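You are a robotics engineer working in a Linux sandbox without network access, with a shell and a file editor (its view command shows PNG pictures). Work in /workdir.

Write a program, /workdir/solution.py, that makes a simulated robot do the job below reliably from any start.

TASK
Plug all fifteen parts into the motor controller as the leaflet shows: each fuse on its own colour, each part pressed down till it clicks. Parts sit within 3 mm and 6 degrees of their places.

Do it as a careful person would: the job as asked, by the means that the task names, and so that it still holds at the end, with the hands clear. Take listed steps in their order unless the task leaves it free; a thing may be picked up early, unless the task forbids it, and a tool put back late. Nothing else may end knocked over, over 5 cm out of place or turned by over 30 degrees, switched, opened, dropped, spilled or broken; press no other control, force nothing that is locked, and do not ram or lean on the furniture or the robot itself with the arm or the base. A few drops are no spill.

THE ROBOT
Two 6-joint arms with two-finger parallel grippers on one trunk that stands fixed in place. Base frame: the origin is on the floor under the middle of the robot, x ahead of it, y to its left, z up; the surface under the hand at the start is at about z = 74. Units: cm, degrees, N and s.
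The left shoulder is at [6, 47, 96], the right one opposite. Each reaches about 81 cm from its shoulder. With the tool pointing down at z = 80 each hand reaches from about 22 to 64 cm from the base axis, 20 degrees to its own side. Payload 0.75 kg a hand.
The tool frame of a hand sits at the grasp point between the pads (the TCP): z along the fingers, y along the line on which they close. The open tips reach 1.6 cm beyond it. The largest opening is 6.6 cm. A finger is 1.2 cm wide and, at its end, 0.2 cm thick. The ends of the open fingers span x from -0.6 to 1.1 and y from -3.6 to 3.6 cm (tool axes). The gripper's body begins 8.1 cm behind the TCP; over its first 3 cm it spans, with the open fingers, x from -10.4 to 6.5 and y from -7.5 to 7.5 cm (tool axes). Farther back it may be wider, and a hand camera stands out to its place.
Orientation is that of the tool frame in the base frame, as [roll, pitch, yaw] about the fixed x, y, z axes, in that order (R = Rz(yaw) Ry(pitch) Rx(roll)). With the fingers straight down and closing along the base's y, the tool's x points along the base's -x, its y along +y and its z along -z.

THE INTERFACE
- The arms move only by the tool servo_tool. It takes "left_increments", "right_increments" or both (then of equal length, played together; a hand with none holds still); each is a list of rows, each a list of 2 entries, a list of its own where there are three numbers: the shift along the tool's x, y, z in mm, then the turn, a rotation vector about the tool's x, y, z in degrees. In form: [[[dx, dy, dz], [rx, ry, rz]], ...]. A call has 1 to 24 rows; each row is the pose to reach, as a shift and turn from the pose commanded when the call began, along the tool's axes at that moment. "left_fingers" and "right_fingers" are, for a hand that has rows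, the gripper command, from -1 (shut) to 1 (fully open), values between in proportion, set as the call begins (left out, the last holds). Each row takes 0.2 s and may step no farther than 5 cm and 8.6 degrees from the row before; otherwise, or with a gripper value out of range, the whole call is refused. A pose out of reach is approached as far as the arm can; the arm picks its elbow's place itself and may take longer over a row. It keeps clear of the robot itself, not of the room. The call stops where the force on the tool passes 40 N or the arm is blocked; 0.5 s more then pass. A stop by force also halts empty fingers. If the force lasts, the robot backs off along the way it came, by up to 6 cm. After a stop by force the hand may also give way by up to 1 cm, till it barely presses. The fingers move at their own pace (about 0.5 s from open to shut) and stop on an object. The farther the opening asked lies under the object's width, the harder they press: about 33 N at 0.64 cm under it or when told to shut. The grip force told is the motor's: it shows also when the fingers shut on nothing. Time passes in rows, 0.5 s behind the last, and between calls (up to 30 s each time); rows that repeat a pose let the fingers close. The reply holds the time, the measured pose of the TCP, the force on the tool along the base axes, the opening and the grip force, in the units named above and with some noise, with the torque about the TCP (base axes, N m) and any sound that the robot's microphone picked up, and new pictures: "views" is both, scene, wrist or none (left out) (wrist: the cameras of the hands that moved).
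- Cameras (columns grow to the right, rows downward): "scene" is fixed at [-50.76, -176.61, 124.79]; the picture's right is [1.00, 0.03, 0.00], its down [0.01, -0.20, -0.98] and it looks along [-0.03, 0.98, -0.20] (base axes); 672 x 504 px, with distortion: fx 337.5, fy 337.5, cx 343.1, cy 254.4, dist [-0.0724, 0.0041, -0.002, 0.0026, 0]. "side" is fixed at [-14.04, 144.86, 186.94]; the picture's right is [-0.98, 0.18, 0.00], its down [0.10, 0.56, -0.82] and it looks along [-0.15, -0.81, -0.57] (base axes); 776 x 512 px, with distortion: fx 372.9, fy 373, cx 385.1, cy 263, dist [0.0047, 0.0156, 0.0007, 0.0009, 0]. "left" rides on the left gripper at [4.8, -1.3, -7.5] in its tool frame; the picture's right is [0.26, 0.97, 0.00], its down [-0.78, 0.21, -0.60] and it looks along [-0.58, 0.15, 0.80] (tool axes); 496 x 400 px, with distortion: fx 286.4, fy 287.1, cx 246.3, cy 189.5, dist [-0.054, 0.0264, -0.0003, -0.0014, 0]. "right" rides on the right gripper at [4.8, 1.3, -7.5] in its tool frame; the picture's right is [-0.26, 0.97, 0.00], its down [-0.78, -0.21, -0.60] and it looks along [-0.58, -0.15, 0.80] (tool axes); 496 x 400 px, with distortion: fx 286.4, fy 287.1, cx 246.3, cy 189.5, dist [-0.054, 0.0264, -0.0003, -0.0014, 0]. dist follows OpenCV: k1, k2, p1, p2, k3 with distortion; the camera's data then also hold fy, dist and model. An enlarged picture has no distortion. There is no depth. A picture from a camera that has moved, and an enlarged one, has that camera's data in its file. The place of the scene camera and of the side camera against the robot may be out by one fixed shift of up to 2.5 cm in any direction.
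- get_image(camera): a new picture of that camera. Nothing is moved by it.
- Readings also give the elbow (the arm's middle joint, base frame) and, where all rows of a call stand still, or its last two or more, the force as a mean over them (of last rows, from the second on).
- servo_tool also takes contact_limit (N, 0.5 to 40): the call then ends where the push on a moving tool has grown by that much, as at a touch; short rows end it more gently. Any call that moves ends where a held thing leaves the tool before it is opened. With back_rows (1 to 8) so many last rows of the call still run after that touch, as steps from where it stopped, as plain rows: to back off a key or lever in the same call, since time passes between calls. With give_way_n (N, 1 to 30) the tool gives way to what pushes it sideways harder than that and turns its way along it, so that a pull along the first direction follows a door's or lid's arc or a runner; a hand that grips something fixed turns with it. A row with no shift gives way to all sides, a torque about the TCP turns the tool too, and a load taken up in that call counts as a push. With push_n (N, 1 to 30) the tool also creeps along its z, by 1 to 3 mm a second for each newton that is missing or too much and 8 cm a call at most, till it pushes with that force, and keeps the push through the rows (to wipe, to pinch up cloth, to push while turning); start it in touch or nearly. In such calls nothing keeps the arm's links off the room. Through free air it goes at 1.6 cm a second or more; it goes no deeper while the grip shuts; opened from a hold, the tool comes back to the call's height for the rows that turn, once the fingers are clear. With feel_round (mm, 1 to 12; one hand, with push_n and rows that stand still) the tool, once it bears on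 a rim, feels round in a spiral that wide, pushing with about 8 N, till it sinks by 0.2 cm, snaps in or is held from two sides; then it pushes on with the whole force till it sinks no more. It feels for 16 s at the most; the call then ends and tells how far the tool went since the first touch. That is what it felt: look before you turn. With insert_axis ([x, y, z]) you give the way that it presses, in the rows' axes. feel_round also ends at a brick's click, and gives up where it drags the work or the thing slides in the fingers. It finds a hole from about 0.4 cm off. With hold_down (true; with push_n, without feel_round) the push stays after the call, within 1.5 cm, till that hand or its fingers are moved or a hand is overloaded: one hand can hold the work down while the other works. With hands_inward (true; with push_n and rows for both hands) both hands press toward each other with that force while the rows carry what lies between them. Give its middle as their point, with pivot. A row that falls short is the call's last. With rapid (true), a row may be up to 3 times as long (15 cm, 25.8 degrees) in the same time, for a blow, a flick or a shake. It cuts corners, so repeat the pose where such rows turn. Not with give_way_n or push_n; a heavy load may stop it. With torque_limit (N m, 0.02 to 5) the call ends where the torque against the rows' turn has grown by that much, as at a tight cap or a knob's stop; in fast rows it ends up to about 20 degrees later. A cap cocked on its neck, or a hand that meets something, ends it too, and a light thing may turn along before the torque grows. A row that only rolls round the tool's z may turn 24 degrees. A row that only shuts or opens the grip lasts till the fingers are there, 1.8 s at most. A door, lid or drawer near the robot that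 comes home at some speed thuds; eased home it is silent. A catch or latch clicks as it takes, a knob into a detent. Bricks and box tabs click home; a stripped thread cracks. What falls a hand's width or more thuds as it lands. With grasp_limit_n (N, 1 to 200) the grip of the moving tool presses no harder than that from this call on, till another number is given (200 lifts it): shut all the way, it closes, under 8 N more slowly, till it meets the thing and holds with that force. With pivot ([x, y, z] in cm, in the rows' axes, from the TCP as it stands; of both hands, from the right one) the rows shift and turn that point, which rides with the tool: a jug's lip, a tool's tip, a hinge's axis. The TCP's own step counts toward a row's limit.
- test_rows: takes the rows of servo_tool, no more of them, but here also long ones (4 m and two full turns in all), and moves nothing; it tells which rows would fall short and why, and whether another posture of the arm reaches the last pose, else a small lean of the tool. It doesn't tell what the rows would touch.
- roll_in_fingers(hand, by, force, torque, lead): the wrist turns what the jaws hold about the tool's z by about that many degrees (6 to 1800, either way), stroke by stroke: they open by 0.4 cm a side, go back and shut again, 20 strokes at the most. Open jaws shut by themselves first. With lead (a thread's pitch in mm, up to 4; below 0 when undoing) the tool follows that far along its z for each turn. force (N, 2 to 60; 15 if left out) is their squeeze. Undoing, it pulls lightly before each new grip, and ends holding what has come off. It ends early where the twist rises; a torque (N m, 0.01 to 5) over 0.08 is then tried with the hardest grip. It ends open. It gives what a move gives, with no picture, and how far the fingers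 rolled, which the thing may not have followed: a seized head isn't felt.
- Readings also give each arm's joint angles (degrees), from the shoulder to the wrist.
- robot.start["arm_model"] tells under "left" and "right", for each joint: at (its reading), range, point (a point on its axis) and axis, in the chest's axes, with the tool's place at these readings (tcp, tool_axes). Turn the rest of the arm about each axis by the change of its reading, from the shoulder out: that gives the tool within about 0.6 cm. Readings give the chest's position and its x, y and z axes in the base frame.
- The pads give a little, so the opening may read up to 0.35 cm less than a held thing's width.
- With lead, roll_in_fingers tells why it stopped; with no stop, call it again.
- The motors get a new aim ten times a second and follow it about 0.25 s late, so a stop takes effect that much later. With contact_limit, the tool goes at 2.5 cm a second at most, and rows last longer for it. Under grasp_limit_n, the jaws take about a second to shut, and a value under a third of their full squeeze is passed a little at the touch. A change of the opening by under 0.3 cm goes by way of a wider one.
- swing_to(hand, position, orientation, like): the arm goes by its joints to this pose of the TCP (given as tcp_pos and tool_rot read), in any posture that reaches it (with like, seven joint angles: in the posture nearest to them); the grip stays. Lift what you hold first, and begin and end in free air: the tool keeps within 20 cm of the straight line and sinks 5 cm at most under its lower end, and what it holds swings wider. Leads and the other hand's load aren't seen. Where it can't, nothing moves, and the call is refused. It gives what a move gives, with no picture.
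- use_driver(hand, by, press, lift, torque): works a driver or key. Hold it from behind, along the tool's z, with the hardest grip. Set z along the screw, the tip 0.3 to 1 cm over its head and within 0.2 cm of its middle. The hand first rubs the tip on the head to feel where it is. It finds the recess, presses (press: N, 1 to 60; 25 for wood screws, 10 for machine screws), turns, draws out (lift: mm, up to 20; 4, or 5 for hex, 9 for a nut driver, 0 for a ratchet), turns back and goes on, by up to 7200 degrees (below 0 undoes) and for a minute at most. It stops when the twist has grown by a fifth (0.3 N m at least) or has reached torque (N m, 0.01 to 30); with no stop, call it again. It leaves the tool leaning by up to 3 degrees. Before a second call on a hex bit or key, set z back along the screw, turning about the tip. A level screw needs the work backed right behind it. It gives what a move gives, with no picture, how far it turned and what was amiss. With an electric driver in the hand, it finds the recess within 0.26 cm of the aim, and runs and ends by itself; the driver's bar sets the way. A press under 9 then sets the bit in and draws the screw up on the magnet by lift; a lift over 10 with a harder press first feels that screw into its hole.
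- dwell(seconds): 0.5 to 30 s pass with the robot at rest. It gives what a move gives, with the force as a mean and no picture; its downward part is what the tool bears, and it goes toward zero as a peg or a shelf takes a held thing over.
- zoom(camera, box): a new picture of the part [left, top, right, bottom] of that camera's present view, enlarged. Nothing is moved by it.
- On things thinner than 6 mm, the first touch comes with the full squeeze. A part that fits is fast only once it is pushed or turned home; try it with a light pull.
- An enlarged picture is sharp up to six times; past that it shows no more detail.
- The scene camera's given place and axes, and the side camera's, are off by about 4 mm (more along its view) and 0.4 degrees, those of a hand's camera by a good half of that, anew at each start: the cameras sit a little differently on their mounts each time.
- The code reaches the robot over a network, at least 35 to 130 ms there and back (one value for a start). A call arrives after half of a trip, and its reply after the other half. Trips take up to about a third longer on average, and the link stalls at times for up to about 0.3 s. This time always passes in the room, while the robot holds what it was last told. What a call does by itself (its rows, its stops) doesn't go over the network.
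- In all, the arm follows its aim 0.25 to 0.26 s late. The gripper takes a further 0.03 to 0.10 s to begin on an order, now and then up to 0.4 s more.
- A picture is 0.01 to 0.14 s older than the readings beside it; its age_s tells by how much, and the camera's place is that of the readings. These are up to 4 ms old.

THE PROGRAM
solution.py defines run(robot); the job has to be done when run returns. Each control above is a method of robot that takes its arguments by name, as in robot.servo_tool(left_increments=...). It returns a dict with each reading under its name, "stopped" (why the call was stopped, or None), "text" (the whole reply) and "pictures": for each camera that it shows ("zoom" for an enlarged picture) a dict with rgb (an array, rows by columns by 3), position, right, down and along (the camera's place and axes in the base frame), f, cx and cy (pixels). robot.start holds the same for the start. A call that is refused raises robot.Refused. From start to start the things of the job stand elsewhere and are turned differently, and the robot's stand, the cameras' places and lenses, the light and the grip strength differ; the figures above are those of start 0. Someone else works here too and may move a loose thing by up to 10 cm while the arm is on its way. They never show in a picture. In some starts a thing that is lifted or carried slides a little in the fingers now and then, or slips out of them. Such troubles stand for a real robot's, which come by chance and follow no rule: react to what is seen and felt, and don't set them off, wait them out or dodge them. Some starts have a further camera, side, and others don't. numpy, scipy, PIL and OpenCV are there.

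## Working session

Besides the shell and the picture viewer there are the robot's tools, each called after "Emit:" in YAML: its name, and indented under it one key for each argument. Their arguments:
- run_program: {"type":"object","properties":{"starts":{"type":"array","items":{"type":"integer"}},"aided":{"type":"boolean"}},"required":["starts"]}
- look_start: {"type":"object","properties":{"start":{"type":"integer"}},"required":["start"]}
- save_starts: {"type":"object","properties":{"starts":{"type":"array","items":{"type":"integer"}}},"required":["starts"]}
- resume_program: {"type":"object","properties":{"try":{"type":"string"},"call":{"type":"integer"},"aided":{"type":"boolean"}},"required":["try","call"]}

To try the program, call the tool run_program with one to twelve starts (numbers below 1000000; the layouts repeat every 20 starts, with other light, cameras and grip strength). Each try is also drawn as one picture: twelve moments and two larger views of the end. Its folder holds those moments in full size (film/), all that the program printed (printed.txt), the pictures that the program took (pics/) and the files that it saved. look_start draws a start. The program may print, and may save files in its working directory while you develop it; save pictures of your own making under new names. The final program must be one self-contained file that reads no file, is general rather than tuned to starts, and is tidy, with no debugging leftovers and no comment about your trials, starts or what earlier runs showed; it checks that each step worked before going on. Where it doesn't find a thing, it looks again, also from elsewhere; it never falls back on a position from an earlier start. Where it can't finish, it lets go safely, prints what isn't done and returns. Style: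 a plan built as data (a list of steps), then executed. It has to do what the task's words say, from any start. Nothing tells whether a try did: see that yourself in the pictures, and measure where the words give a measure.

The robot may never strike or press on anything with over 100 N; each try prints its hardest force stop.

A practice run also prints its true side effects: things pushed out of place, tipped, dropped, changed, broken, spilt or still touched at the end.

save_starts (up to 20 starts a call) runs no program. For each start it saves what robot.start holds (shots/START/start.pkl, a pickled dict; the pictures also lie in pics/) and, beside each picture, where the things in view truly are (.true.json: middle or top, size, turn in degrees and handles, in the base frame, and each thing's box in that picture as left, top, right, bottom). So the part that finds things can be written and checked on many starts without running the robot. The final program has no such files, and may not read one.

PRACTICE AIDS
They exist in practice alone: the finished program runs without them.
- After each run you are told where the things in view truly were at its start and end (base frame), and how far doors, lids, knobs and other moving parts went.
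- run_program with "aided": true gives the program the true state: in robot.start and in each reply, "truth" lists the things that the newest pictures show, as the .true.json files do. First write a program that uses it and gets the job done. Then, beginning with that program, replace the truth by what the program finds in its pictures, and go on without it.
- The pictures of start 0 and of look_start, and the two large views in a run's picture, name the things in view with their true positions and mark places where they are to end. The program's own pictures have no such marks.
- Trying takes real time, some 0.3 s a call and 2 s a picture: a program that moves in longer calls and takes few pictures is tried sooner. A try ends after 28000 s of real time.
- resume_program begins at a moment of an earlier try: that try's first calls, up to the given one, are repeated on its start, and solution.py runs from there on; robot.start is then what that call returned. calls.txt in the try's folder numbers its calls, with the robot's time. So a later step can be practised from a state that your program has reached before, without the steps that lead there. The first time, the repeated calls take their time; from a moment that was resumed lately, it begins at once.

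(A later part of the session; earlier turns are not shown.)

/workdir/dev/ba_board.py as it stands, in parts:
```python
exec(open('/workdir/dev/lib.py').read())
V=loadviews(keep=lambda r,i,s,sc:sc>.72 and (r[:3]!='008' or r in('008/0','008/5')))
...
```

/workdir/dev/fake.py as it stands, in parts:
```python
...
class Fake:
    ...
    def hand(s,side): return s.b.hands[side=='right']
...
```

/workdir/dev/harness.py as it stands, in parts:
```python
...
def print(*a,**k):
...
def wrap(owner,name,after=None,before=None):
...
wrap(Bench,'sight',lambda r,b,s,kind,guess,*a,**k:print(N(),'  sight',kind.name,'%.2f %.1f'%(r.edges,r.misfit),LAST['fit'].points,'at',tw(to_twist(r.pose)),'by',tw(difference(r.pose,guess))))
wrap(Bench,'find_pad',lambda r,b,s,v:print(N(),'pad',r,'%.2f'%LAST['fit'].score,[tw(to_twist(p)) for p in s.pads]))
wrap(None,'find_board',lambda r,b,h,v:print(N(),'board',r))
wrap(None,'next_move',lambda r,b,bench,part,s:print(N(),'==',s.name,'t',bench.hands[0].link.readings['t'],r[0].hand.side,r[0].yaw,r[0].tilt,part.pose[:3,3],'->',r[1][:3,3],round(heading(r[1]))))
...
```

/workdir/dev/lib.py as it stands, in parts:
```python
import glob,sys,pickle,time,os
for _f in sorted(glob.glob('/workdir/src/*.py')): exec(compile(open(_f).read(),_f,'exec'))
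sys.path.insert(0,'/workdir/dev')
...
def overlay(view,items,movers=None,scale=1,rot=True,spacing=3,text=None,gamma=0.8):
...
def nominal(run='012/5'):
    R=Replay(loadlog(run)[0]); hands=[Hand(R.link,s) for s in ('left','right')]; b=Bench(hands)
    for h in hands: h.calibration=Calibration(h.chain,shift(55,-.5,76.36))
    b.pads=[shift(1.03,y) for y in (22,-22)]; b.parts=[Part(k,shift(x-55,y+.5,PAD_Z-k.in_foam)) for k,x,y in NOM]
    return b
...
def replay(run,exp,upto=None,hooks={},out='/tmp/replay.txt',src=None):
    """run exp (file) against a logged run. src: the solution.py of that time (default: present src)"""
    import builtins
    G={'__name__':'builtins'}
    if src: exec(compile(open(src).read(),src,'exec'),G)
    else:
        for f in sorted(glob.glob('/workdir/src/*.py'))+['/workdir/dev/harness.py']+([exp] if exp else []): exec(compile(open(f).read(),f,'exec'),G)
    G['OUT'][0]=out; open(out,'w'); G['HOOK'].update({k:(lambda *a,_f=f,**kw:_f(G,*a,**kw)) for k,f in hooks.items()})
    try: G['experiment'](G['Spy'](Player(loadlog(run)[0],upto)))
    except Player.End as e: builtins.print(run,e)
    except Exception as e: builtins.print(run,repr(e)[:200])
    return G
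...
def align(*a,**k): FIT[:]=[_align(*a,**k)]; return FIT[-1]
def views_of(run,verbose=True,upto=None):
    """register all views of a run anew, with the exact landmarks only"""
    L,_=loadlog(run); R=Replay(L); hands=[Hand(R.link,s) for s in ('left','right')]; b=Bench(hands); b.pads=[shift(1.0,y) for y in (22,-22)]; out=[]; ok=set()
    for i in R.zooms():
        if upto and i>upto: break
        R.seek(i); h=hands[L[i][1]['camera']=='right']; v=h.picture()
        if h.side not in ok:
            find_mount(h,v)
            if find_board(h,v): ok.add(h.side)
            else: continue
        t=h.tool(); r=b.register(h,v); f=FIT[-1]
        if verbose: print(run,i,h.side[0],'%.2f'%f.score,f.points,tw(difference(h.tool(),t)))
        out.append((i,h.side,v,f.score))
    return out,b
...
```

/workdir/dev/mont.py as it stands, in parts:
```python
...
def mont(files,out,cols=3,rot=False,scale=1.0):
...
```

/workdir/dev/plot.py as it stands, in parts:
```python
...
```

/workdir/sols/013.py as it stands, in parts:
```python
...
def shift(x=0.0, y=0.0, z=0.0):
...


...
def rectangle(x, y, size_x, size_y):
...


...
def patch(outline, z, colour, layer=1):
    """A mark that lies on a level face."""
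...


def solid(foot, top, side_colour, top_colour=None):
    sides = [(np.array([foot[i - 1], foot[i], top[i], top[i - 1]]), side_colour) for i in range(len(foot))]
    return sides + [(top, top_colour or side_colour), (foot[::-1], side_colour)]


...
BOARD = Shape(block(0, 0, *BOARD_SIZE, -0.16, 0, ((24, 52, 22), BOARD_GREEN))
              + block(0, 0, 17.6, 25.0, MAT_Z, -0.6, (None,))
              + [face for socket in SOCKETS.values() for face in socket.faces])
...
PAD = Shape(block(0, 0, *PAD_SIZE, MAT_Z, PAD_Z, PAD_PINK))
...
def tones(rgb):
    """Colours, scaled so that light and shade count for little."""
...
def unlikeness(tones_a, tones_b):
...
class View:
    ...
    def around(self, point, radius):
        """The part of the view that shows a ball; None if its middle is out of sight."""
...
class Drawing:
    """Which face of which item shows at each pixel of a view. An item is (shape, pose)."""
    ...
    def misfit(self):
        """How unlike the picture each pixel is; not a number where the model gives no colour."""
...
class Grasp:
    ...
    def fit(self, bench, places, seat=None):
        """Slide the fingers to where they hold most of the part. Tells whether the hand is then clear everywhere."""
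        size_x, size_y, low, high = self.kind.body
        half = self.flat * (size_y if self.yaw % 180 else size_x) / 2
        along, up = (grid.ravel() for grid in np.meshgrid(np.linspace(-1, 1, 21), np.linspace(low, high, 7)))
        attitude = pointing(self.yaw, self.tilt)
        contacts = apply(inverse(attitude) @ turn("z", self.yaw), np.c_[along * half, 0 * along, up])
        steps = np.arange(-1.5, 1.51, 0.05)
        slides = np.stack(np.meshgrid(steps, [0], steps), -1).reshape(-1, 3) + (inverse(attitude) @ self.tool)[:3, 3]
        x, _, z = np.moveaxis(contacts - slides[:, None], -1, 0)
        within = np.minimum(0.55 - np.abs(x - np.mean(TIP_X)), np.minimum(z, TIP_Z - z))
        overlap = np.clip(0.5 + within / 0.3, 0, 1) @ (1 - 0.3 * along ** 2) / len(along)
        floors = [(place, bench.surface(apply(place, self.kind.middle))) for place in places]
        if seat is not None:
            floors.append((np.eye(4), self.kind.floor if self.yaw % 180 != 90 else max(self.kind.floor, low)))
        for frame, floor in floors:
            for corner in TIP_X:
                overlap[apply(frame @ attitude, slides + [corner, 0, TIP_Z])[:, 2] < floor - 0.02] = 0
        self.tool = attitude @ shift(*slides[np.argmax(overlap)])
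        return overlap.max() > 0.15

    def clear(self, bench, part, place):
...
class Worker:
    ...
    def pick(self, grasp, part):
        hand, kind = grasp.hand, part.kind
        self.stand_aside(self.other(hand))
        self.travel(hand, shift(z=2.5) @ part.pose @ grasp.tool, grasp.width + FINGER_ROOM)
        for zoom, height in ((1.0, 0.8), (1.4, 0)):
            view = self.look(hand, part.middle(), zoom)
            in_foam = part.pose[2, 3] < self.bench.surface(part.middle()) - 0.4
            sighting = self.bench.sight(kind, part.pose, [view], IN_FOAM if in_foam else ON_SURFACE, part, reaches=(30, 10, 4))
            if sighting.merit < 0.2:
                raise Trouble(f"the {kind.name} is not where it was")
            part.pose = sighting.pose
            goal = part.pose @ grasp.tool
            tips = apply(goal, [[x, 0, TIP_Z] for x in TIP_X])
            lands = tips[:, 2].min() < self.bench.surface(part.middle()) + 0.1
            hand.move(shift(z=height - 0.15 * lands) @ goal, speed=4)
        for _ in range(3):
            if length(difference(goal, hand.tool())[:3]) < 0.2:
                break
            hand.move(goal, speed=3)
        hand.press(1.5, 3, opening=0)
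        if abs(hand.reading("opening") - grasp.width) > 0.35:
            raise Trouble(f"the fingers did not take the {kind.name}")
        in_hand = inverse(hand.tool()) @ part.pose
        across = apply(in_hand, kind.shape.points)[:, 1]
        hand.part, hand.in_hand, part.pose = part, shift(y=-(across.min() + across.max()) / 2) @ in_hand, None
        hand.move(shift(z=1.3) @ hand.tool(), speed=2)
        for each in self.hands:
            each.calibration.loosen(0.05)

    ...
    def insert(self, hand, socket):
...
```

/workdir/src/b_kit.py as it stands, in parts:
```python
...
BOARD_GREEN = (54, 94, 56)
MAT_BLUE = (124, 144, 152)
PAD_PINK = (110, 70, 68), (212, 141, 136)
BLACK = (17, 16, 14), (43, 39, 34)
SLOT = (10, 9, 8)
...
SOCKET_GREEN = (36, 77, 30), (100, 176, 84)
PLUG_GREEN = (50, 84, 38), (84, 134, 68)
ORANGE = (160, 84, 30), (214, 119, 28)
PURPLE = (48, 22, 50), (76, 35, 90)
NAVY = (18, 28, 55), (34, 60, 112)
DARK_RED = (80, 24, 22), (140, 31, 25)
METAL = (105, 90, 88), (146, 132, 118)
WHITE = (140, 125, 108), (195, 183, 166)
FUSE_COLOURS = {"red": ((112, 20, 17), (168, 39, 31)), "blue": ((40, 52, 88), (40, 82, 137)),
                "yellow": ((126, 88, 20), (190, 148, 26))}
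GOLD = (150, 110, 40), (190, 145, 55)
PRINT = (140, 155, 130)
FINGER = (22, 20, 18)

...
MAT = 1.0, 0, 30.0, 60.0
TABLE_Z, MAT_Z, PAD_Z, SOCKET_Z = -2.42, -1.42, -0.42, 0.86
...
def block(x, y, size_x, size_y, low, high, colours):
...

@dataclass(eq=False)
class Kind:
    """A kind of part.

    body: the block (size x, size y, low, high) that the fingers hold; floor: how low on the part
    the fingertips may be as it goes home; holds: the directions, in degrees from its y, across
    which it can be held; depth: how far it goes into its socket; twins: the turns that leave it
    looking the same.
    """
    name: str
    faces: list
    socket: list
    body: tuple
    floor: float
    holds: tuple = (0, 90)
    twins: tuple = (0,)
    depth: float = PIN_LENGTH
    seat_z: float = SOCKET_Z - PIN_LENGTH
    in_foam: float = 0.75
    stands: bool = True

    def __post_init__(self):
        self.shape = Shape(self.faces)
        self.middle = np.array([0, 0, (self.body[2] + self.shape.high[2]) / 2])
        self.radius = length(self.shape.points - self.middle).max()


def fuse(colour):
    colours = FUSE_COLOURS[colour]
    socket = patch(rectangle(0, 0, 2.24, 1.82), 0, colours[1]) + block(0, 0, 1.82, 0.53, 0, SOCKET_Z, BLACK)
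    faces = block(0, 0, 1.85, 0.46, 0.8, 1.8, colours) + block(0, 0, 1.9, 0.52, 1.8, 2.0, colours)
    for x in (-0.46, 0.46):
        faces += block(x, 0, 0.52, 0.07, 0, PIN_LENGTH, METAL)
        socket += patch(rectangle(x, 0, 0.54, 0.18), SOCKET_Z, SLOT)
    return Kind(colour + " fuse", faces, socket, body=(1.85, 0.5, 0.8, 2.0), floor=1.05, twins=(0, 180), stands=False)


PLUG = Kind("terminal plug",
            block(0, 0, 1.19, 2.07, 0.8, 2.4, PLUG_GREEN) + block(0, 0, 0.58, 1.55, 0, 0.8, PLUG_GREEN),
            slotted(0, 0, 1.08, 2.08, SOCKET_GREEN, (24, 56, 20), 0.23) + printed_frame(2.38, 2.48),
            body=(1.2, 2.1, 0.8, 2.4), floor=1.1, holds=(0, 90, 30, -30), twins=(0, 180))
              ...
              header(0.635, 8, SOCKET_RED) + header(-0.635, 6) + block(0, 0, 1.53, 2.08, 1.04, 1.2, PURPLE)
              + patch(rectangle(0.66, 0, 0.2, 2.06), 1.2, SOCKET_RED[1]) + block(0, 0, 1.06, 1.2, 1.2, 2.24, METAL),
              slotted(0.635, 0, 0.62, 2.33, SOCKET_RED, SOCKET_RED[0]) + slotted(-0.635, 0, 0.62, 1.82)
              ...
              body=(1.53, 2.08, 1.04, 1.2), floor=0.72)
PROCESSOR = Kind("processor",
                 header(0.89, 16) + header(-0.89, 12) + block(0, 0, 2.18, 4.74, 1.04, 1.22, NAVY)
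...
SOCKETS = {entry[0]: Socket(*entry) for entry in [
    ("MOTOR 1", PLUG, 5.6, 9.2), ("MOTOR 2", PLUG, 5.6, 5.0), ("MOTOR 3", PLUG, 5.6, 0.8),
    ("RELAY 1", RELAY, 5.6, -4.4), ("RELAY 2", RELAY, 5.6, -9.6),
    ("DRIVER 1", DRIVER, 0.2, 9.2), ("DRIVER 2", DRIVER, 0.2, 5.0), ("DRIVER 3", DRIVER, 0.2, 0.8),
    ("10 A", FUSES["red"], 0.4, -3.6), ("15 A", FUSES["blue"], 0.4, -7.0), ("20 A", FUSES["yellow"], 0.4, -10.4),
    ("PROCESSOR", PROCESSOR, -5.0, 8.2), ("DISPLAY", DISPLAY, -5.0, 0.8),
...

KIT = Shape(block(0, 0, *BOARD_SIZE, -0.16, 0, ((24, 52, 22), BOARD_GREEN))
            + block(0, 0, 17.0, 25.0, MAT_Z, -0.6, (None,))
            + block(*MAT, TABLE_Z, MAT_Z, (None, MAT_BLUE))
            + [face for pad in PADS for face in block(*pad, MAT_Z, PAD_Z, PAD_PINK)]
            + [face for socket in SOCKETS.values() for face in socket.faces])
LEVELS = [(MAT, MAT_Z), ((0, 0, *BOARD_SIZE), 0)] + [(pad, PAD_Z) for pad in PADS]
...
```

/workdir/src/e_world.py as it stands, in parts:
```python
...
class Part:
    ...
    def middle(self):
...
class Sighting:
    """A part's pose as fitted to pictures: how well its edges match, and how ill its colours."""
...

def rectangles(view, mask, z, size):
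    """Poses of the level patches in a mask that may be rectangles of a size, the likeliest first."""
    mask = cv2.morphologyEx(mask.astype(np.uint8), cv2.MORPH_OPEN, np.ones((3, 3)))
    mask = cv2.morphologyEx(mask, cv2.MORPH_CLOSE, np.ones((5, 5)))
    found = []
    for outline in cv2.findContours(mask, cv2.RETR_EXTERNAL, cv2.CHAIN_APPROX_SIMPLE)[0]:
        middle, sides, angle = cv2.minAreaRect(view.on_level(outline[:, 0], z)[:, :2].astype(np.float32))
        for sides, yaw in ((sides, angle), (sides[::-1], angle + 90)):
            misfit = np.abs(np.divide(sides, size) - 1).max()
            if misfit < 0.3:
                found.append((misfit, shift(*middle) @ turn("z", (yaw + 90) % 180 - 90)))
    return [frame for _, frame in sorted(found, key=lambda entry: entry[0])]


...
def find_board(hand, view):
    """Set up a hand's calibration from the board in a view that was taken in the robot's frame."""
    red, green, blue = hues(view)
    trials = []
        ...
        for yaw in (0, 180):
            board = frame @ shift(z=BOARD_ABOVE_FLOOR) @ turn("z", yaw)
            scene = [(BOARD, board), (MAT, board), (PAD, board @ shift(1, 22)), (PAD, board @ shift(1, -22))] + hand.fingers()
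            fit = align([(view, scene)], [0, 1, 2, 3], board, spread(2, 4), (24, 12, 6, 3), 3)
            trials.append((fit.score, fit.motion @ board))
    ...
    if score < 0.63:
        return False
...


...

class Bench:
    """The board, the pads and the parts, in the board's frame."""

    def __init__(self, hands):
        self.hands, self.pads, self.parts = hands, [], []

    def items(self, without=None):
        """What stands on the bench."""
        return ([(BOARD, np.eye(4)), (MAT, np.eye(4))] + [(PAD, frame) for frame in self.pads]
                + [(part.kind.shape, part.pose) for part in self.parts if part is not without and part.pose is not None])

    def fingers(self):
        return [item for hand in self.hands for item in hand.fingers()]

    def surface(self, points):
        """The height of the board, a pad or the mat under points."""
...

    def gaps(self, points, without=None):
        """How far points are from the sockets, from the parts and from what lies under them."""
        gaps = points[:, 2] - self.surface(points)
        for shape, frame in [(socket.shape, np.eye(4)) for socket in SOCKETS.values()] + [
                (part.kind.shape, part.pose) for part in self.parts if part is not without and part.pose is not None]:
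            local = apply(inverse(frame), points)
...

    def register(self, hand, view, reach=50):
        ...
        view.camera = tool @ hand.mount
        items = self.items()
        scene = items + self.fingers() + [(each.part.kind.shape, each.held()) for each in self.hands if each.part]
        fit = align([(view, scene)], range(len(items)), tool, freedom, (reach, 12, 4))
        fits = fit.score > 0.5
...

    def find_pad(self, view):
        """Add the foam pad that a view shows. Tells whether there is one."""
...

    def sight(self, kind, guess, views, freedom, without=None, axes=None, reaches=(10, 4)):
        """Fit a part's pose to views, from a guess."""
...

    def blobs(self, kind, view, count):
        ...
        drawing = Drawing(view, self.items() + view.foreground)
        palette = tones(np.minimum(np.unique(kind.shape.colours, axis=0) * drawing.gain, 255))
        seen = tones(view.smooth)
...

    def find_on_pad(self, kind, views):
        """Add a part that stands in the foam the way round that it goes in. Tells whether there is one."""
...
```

View /tmp/m.png

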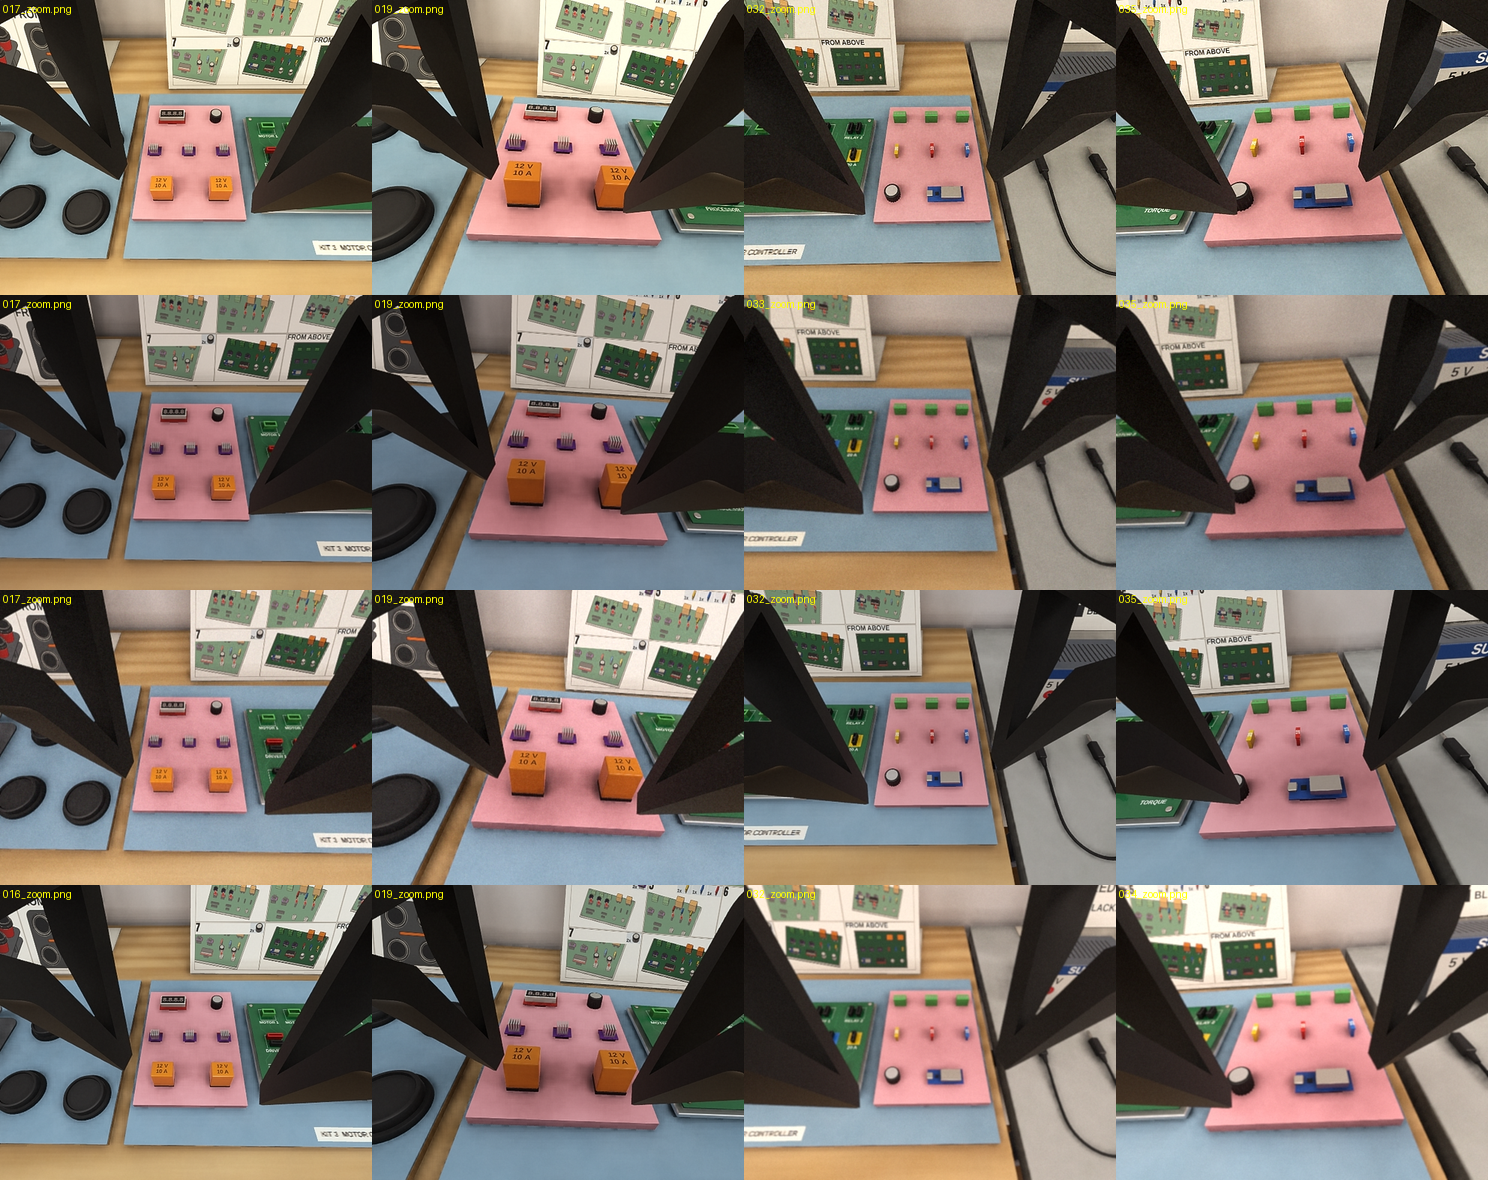

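```bash
cd /workdir && cat > dev/ed.py <<'E'
class Ed:
    def __init__(s,f): s.p='/workdir/'+(f if '/' in f else __import__('glob').glob('src/%s*.py'%f,root_dir='/workdir')[0]); s.s=open(s.p).read()
    def __enter__(s): return s
    def __exit__(s,t,*a):
        if not t: open(s.p,'w').write(s.s)
    def rep(s,a,b):
        assert a in s.s,'missing: '+a
        s.s=s.s.replace(a,b)
    def cut(s,a,b,new=''):
        i=s.s.index(a); j=s.s.index(b,i+1) if b else len(s.s); s.s=s.s[:i]+new+s.s[j:]
E
python3 - <<'E'
exec(open('/workdir/dev/ed.py').read())
with Ed('b') as e:
    e.rep("MAT_BLUE = (124, 144, 152)\n","MAT_BLUE = (124, 144, 152)\nWOOD = (190, 148, 95)\n")
    e.rep("            + block(*MAT, TABLE_Z, MAT_Z, (None, MAT_BLUE))\n","            + block(*MAT, TABLE_Z, MAT_Z, (WOOD, MAT_BLUE)) + patch(rectangle(0, 0, 400, 400), TABLE_Z, WOOD)\n")
    e.rep("    name: str\n    faces: list\n","    name: str\n    colours: tuple\n    faces: list\n")
    e.rep('Kind(colour + " fuse", faces, socket, body=','Kind(colour + " fuse", colours, faces, socket,\n                body=')
    for a,b in (("terminal plug","PLUG_GREEN"),("relay","ORANGE"),("driver","PURPLE"),("processor","NAVY"),("display","DARK_RED"),("knob","BLACK")): e.rep('Kind("%s",'%a,'Kind("%s", %s,'%(a,b))
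    e.rep(" + block(0, 0, 1.06, 1.2, 1.2, 2.24, METAL),"," + block(0, 0, 1.06, 1.2, 1.2, 1.45, METAL)\n              + [face for fin in range(-2, 3) for face in block(0, 0.27 * fin, 1.06, 0.12, 1.45, 2.24, METAL)],")
with Ed('e') as e:
    e.rep("""            scene = [(BOARD, board), (MAT, board), (PAD, board @ shift(1, 22)), (PAD, board @ shift(1, -22))] + hand.fingers()
            fit = align([(view, scene)], [0, 1, 2, 3], board,""","""            fit = align([(view, [(KIT, board)] + hand.fingers())], [0], board,""")
    e.cut("class Bench:","    def fingers(self)",'''class Bench:
    """The kit and its parts, in the board's frame."""

    def __init__(self, hands):
        self.hands, self.parts = hands, []

    def standing(self, without=None):
        return [part for part in self.parts if part is not without and part.pose is not None]

    def items(self, without=None):
        return [(KIT, np.eye(4))] + [(part.kind.shape, part.pose) for part in self.standing(without)]

''')
    e.cut("    def surface(","    def gaps(")
    e.rep("def rectangles(",'''def surface(points):
    """The height of the board, a pad, the mat or the table under points."""
    height = np.full(np.shape(points)[:-1], TABLE_Z)
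    for (x, y, *size), z in LEVELS:
        height[np.all(np.abs(np.asarray(points)[..., :2] - [x, y]) < np.divide(size, 2), -1)] = z
    return height


def rectangles(''')
    e.rep("self.surface(","surface(")
    e.rep("""SOCKETS.values()] + [
                (part.kind.shape, part.pose) for part in self.parts if part is not without and part.pose is not None]:""","SOCKETS.values()] + self.items(without)[1:]:")
    e.rep("""        items = self.items()
        scene = items + self.fingers()""","""        scene = self.items() + self.fingers()""")
    e.rep("range(len(items)), tool","[0], tool")
    e.cut("    def find_pad(","    def sight(")
    e.rep("np.unique(kind.shape.colours, axis=0) * drawing.gain","kind.colours * drawing.gain")
for f in 'fg':
    with Ed(f) as e: e.s=e.s.replace("self.bench.surface(","surface(").replace("bench.surface(","surface(")
with Ed('dev/lib.py') as e:
    e.rep("b.pads=[shift(1.03,y) for y in (22,-22)]; ",""); e.rep(" b.pads=[shift(1.0,y) for y in (22,-22)];",""); e.rep("76.36","76.42")
    e.rep("def views_of(run,verbose=True,upto=None):","def views_of(run,verbose=True,upto=None,parts=False):")
    e.rep("out=[]; ok=set()\n","out=[]; ok=set()\n    if parts: b.parts=nominal().parts\n")
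with Ed('dev/harness.py') as e: e.cut("wrap(Bench,'find_pad'","wrap(None,'find_board'")
E
cat > /tmp/a.py <<'E'
exec(open('/workdir/dev/lib.py').read())
from collections import defaultdict
C=defaultdict(list); names={}
for k,v in list(globals().items()):
    if k.isupper() and isinstance(v,tuple):
        if len(v)==3 and all(isinstance(x,int) for x in v): names[v]=k
        elif len(v)==2 and isinstance(v[0],tuple): names[v[0]]=k+'.side'; names[v[1]]=k+'.top'
for k,v in FUSE_COLOURS.items(): names[v[0]]=k+'.side'; names[v[1]]=k+'.top'
for r in ('013/1','013/2','013/3','013/4','008/0','008/5','008/6','008/7','008/8'):
    V,b=views_of(r,False,34,True); print(r,' '.join('%d%s:%.2f'%(i,s[0],sc) for i,s,v,sc in V).replace('0.','.'))
    for i,s,v,sc in V:
        if sc<.65: continue
        it=b.items()+v.foreground; d=Drawing(v,it); raw=np.vstack([a.colours for a,_ in it]); f=d.face.astype(np.float32); pure=cv2.erode(f,np.ones((4,4)))==cv2.dilate(f,np.ones((4,4)))
        for face in np.unique(d.face[pure]):
            if face>=0 and not np.isnan(raw[face,0]): C[tuple(raw[face].astype(int))].append(np.median(v.smooth[pure&(d.face==face)],0)/d.gain)
for c,l in sorted(C.items(),key=lambda e:names.get(e[0],'')):
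    l=np.array(l); t=tones(l); m=np.median(l,0); print('%-18s'%names.get(c,''),np.array(c),len(l),m.round(0),'unlike now %.1f best %.1f'%(unlikeness(t,tones(c)).mean(),unlikeness(t,tones(m)).mean()))
E
python3 /tmp/a.py
```

```text
013/1 6l:.79 8l:.66 10l:.72 12l:.76 14l:.74 16l:.73 19r:.80 21r:.68 23r:.76 25r:.81 27r:.70 29r:.76
013/2 6l:.79 8l:.72 10l:.82 12l:.74 14l:.76 16l:.79 19r:.78 21r:.72 23r:.73 25r:.80 27r:.77 29r:.78 32l:.78 34l:.49
013/3 6l:.80 8l:.73 10l:.76 12l:.77 14l:.74 16l:.73 19r:.79 21r:.76 23r:.79 25r:.81 27r:.78 29r:.76 32r:.83 34r:.83
013/4 6l:.80 8l:.70 10l:.79 12l:.75 14l:.78 16l:.78 19r:.71 21r:.70 23r:.74 25r:.79 27r:.75 29r:.72 32l:.91 34l:.86
008/0 4l:.74 6l:.64 8l:.69 10l:.75 12l:.76 15r:.82 17r:.73 19r:.77 21r:.79 23r:.86
008/5 4l:.75 6l:.77 8l:.69 10l:.77 12l:.74 15r:.80 17r:.83 19r:.75 21r:.71 23r:.85
008/6 4l:.79 6l:.70 8l:.73 10l:.80 12l:.78 15r:.76 17r:.82 19r:.73 21r:.70 23r:.84
008/7 4l:.78 6l:.70 8l:.72 10l:.79 12l:.80 15r:.77 17r:.72 19r:.77 21r:.72 23r:.83
008/8 4l:.78 6l:.75 8l:.72 10l:.79 12l:.83 15r:.80 17r:.72 19r:.77 21r:.77 23r:.82
                   [24 56 20] 152 [26. 69. 21.] unlike now 1.3 best 0.7
                   [24 52 22] 13 [45. 74. 49.] unlike now 4.7 best 1.6
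BLACK.side         [17 16 14] 1119 [17. 17. 13.] unlike now 2.0 best 1.9
BLACK.top          [43 39 34] 155 [45. 42. 37.] unlike now 2.0 best 1.9
BOARD_GREEN        [54 94 56] 100 [54. 95. 55.] unlike now 0.1 best 0.1
DARK_RED.side      [80 24 22] 1 [125.  30.  24.] unlike now 3.6 best 0.0
DARK_RED.top       [140  31  25] 29 [131.  36.  27.] unlike now 2.0 best 0.8
FINGER             [22 20 18] 478 [36. 30. 23.] unlike now 1.9 best 0.4
MAT_BLUE           [124 144 152] 102 [132. 147. 149.] unlike now 0.4 best 0.2
METAL.side         [105  90  88] 99 [114.  78.  84.] unlike now 2.9 best 2.1
METAL.top          [146 132 118] 207 [158. 138. 115.] unlike now 0.4 best 0.1
NAVY.side          [18 28 55] 1 [30. 31. 55.] unlike now 2.4 best 0.0
NAVY.top           [ 34  60 112] 45 [ 41.  63. 110.] unlike now 1.6 best 0.9
ORANGE.side        [160  84  30] 182 [179.  85.  36.] unlike now 1.8 best 1.5
ORANGE.top         [214 119  28] 103 [220. 124.  32.] unlike now 1.2 best 1.1
PAD_PINK.side      [110  70  68] 154 [119.  73.  72.] unlike now 0.8 best 0.8
PAD_PINK.top       [212 141 136] 146 [219. 141. 130.] unlike now 0.2 best 0.1
PLUG_GREEN.side    [50 84 38] 172 [64. 93. 41.] unlike now 1.8 best 0.9
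PLUG_GREEN.top     [ 84 134  68] 102 [122. 155.  88.] unlike now 1.7 best 0.3
PRINT              [140 155 130] 3 [104. 120.  88.] unlike now 1.0 best 0.2
PURPLE.side        [48 22 50] 1 [100.  51. 109.] unlike now 3.4 best 0.0
PURPLE.top         [76 35 90] 81 [75. 32. 70.] unlike now 1.7 best 0.4
SLOT               [10  9  8] 70 [16. 13. 11.] unlike now 0.6 best 0.3
SOCKET_GREEN.side  [36 77 30] 201 [36. 81. 30.] unlike now 0.3 best 0.2
SOCKET_RED.side    [70 12  8] 195 [73. 12.  7.] unlike now 1.3 best 1.2
SOCKET_RED.top     [184  42  33] 7 [83. 24. 29.] unlike now 6.6 best 5.0
WHITE.side         [140 125 108] 47 [147. 119.  97.] unlike now 0.7 best 0.3
WHITE.top          [195 183 166] 171 [188. 170. 148.] unlike now 0.3 best 0.1
WOOD               [190 148  95] 102 [176. 148. 120.] unlike now 3.3 best 0.6
blue.side          [40 52 88] 46 [40. 41. 61.] unlike now 3.5 best 1.1
blue.top           [ 40  82 137] 94 [ 45.  86. 133.] unlike now 5.3 best 5.1
red.side           [112  20  17] 46 [115.  25.  22.] unlike now 1.6 best 1.0
red.top            [168  39  31] 88 [170.  42.  32.] unlike now 5.4 best 5.2
yellow.side        [126  88  20] 60 [143.  88.  28.] unlike now 2.9 best 1.9
yellow.top         [190 148  26] 95 [199. 152.  34.] unlike now 5.9 best 5.1
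```

```bash
cd /workdir && python3 - <<'E'
exec(open('/workdir/dev/ed.py').read())
with Ed('b') as e:
    e.rep("patch(rectangle(0, 0, 400, 400), TABLE_Z, WOOD)","patch(rectangle(-2, 0, 44, 62), TABLE_Z, WOOD)")
    e.rep("(24, 56, 20)","(26, 66, 21)"); e.rep("(24, 52, 22)","(40, 70, 42)"); e.rep("DARK_RED = (80, 24, 22), (140, 31, 25)","DARK_RED = (95, 26, 22), (134, 34, 26)")
    e.rep("FINGER = (22, 20, 18)","FINGER = (30, 26, 21)"); e.rep("(124, 144, 152)","(130, 146, 150)"); e.rep("METAL = (105, 90, 88), (146, 132, 118)","METAL = (108, 88, 84), (154, 136, 117)")
    e.rep("(34, 60, 112)","(39, 62, 110)"); e.rep("(160, 84, 30), (214, 119, 28)","(170, 84, 33), (218, 122, 30)"); e.rep("(110, 70, 68), (212, 141, 136)","(118, 72, 71), (217, 141, 132)")
    e.rep("(50, 84, 38), (84, 134, 68)","(58, 90, 40), (114, 152, 84)"); e.rep("(76, 35, 90)","(75, 33, 78)"); e.rep("(126, 88, 20), (190, 148, 26)","(136, 88, 25), (196, 150, 30)"); e.rep("(40, 52, 88)","(38, 47, 76)")
E
cat > /tmp/a.py <<'E'
exec(open('/workdir/dev/lib.py').read())
V,b=views_of('013/2',False,47,True); V={i:v for i,s,v,sc in V}
mont([overlay(V[i],b.items()+V[i].foreground,text='%d'%(i),scale=1.5) for i in (8,14,32,34)],'/tmp/m.png',2)
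E
python3 /tmp/a.py
```

```text
(no output)
```

View /tmp/m.png

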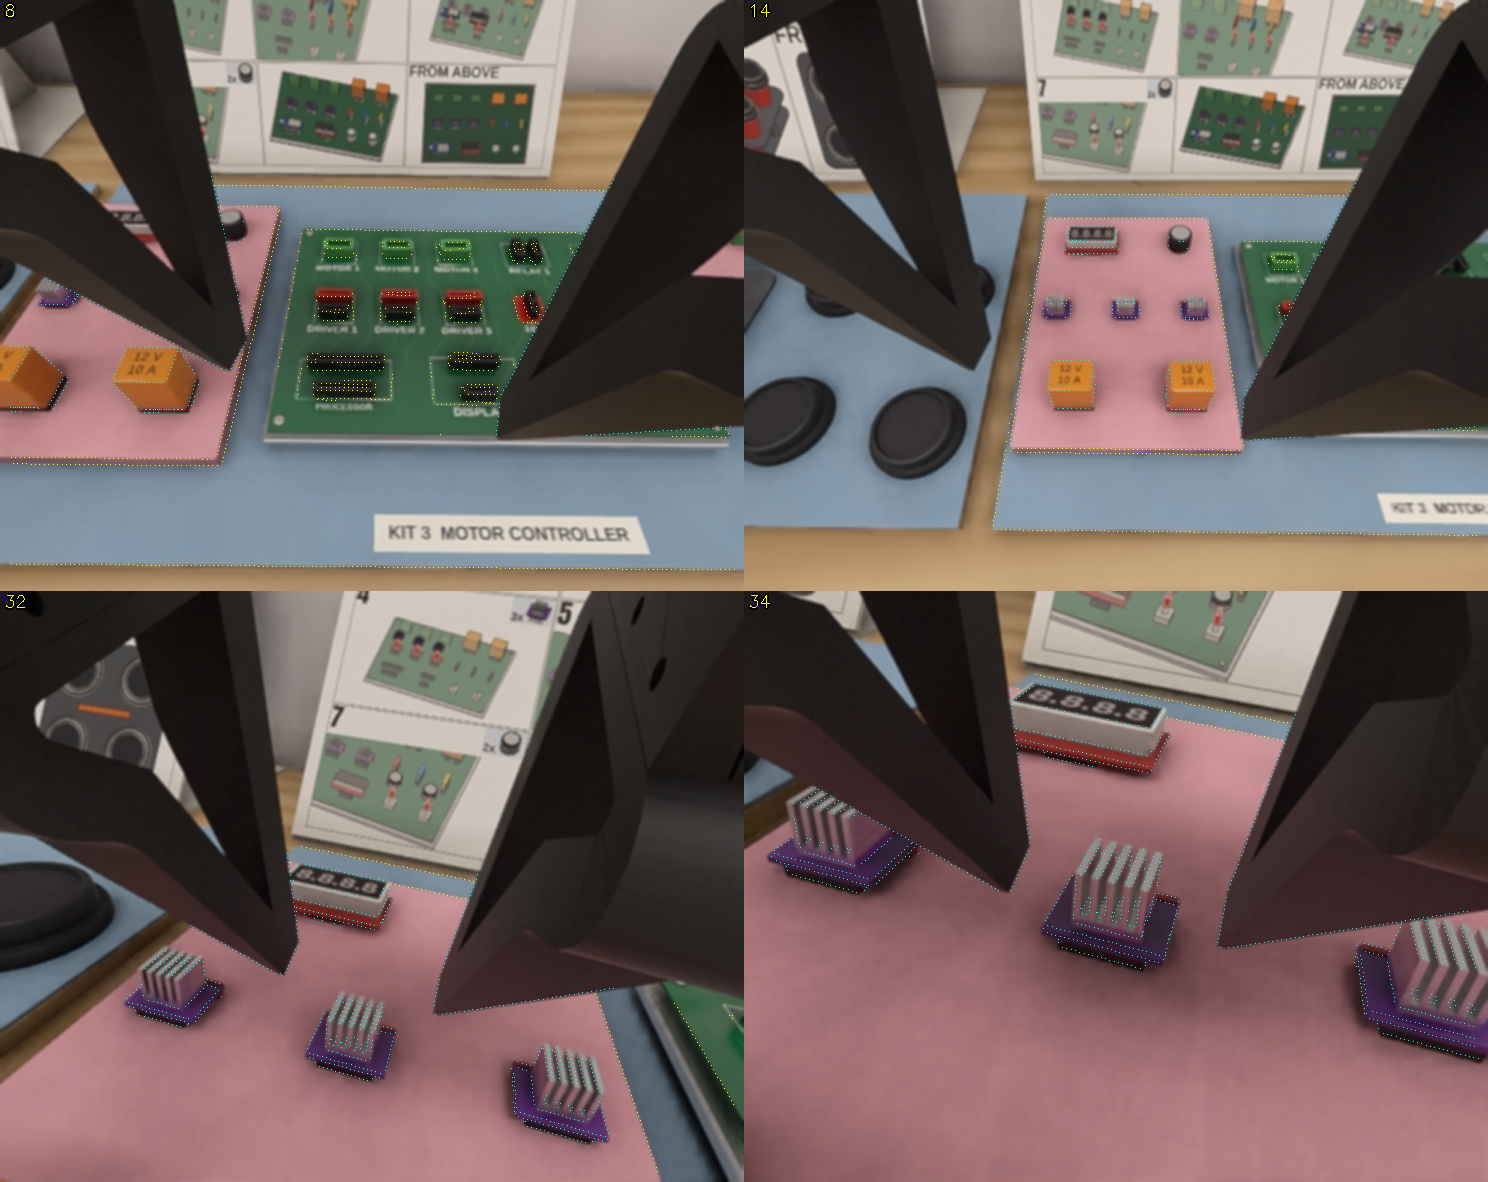

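```bash
cd /workdir && python3 - <<'E'
exec(open('/workdir/dev/ed.py').read())
with Ed('a') as e: e.rep("(foot[::-1], side_colour)]","(foot[::-1], top_colour or side_colour)]")
with Ed('b') as e:
    e.rep(" + block(0, 0, 1.06, 1.2, 1.2, 1.45, METAL)\n              + [face for fin in range(-2, 3) for face in block(0, 0.27 * fin, 1.06, 0.12, 1.45, 2.24, METAL)],"," + heat_sink(),")
    e.rep("@dataclass(eq=False)\nclass Kind",'''def heat_sink():
    faces, outline = block(0, 0, 1.06, 1.2, 1.2, 1.45, METAL), rectangle(0, 1.845, 1.06, 0.79)[::-1]
    for y in np.arange(-2, 3) * 0.27:
        faces += solid(np.insert(outline, 1, y - 0.06, 1), np.insert(outline, 1, y + 0.06, 1), (136, 118, 106), (80, 62, 62))
    return faces


@dataclass(eq=False)
class Kind''')
E
cat > /tmp/a.py <<'E'
exec(open('/workdir/dev/lib.py').read())
N=nominal()
_s=Bench.sight; LS=[]
def sight(s,*a,**k): r=_s(s,*a,**k); LS.append(r); return r
Bench.sight=sight
for r in '1234':
    V,b=views_of('013/'+r,False,29); V={i:v for i,s,v,sc in V}; t=time.time(); o=[]
    for views in ([V[14],V[16]],[V[27],V[29]]):
        for kind in sorted(dict.fromkeys(s.kind for s in SOCKETS.values()),key=lambda k:-k.radius):
            while sum(p.kind is kind for p in b.parts)<sum(s.kind is kind for s in SOCKETS.values()):
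                LS.clear(); ok=b.find_on_pad(kind,views); m=max(LS,key=lambda e:e.merit,default=Sighting(None))
                if ok: o.append('%s %.2f/%.1f %s'%(kind.name[:4],m.edges,m.misfit,min(((m.pose-p.pose)[:2,3]*10 for p in N.parts if p.kind is kind),key=length).round(1)))
                else: o.append('NO %s %.2f'%(kind.name[:4],m.merit)); break
    print(r,round(time.time()-t,1),'; '.join(o))
E
python3 /tmp/a.py
```

```text
1 2.2 rela 0.87/3.2 [ 0.1 -0.1]; rela 0.83/3.1 [-0.2  0. ]; disp 0.84/3.3 [-0.4  0.3]; NO proc -1.00; NO driv 0.26; NO term -1.00; NO red  -1.00; NO blue -1.00; NO yell -1.00; knob 0.97/5.0 [ 0.7 -0.6]; NO knob -1.00; NO proc 0.01; NO driv -0.27; term 0.99/1.8 [ 0.7 -0.3]; term 0.96/2.0 [ 0.8 -0.1]; term 0.94/2.1 [ 0.7 -0.2]; NO red  0.13; NO blue 0.11; NO yell 0.07; knob 0.85/3.2 [ 0.3 -0.1]
2 2.1 rela 0.89/2.4 [0.3 0.1]; rela 0.79/2.6 [0.  0.1]; disp 0.75/3.1 [0.1 0.5]; NO proc -1.00; NO driv 0.31; NO term -1.00; NO red  -1.00; NO blue -1.00; NO yell -1.00; knob 0.97/3.9 [ 1.2 -0.2]; NO knob -0.19; NO proc -0.01; NO driv -0.28; term 0.99/2.1 [ 0.3 -0.3]; term 0.99/2.3 [0.6 0.2]; term 0.95/2.4 [ 0.5 -0.6]; NO red  -0.08; NO blue 0.09; NO yell 0.03; knob 0.83/2.9 [0.9 0.1]
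3 1.8 rela 0.89/3.1 [0.4 0.2]; rela 0.85/2.9 [-0.2 -0. ]; disp 0.73/3.8 [-0.4  0.5]; NO proc -1.00; NO driv 0.30; NO term -1.00; NO red  -1.00; NO blue -1.00; NO yell -1.00; knob 0.98/4.9 [ 1.  -0.1]; NO knob -1.00; NO proc -0.02; NO driv -0.33; term 0.99/1.8 [ 0.6 -0.4]; term 0.96/1.9 [ 0.6 -0.1]; term 0.93/2.0 [ 0.5 -0.5]; NO red  0.04; NO blue 0.08; NO yell 0.11; knob 0.87/3.5 [1. 0.]
4 1.8 rela 0.82/2.6 [-0.1  0.1]; rela 0.83/2.9 [0.2 0.2]; disp 0.83/3.1 [-0.4  0.2]; NO proc -1.00; NO driv 0.34; NO term -1.00; NO red  -1.00; NO blue -1.00; NO yell -1.00; knob 0.97/3.8 [ 1.  -0.6]; NO knob -1.00; NO proc -0.05; NO driv -0.25; term 0.99/2.7 [ 0.5 -0.3]; term 0.98/2.7 [0.4 0.2]; term 0.93/2.9 [ 0.4 -0.5]; NO red  -0.14; NO blue -0.05; NO yell -0.02; knob 0.83/4.0 [1.2 0.1]
```

```bash
cd /workdir && cat >> dev/lib.py <<'E'
def triple(view,items,size=230,text=None):
    d=Drawing(view,items); sc=max(1,round(size/view.width)); R=lambda a:cv2.resize(np.ascontiguousarray(a[::-1,::-1]).astype(np.uint8),(size,size),interpolation=cv2.INTER_NEAREST)
    return [cv2.resize(overlay(view,items,[0],sc,text=text),(size,size)),R(np.nan_to_num(d.colours[d.face])),R(np.repeat(np.nan_to_num(d.misfit())[...,None]*21,3,2))]
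E
cat > /tmp/a.py <<'E'
exec(open('/workdir/dev/lib.py').read())
V,b=views_of('013/2',False,29,True); V={i:v for i,s,v,sc in V}; ims=[]
for j,vs in ((0,(27,29)),(3,(14,16)),(10,(27,29)),(12,(27,29)),(13,(14,16))):
    p=b.parts[j]
    for i in vs: ims+=triple(V[i].around(p.middle(),p.kind.radius*.9),[(p.kind.shape,p.pose)]+b.items(p)+V[i].foreground)
mont(ims,'/tmp/m.png',6)
E
python3 /tmp/a.py
```

```text
(no output)
```

View /tmp/m.png

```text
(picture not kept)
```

```bash
cd /workdir && cat > /tmp/a.py <<'E'
exec(open('/workdir/dev/lib.py').read())
V,b=views_of('009/1',False,40,True); V={i:v for i,s,v,sc in V}; ims=[]
for j,vs in ((12,(23,25)),(10,(23,25))):
    p=b.parts[j]
    for i in vs:
        c=V[i].around(p.middle(),p.kind.radius*.9)
        if c: ims+=triple(c,[(p.kind.shape,p.pose)]+b.items(p)+V[i].foreground,300)[:1]
mont(ims,'/tmp/m.png',4)
E
python3 /tmp/a.py && echo ok
```

```text
ok
```

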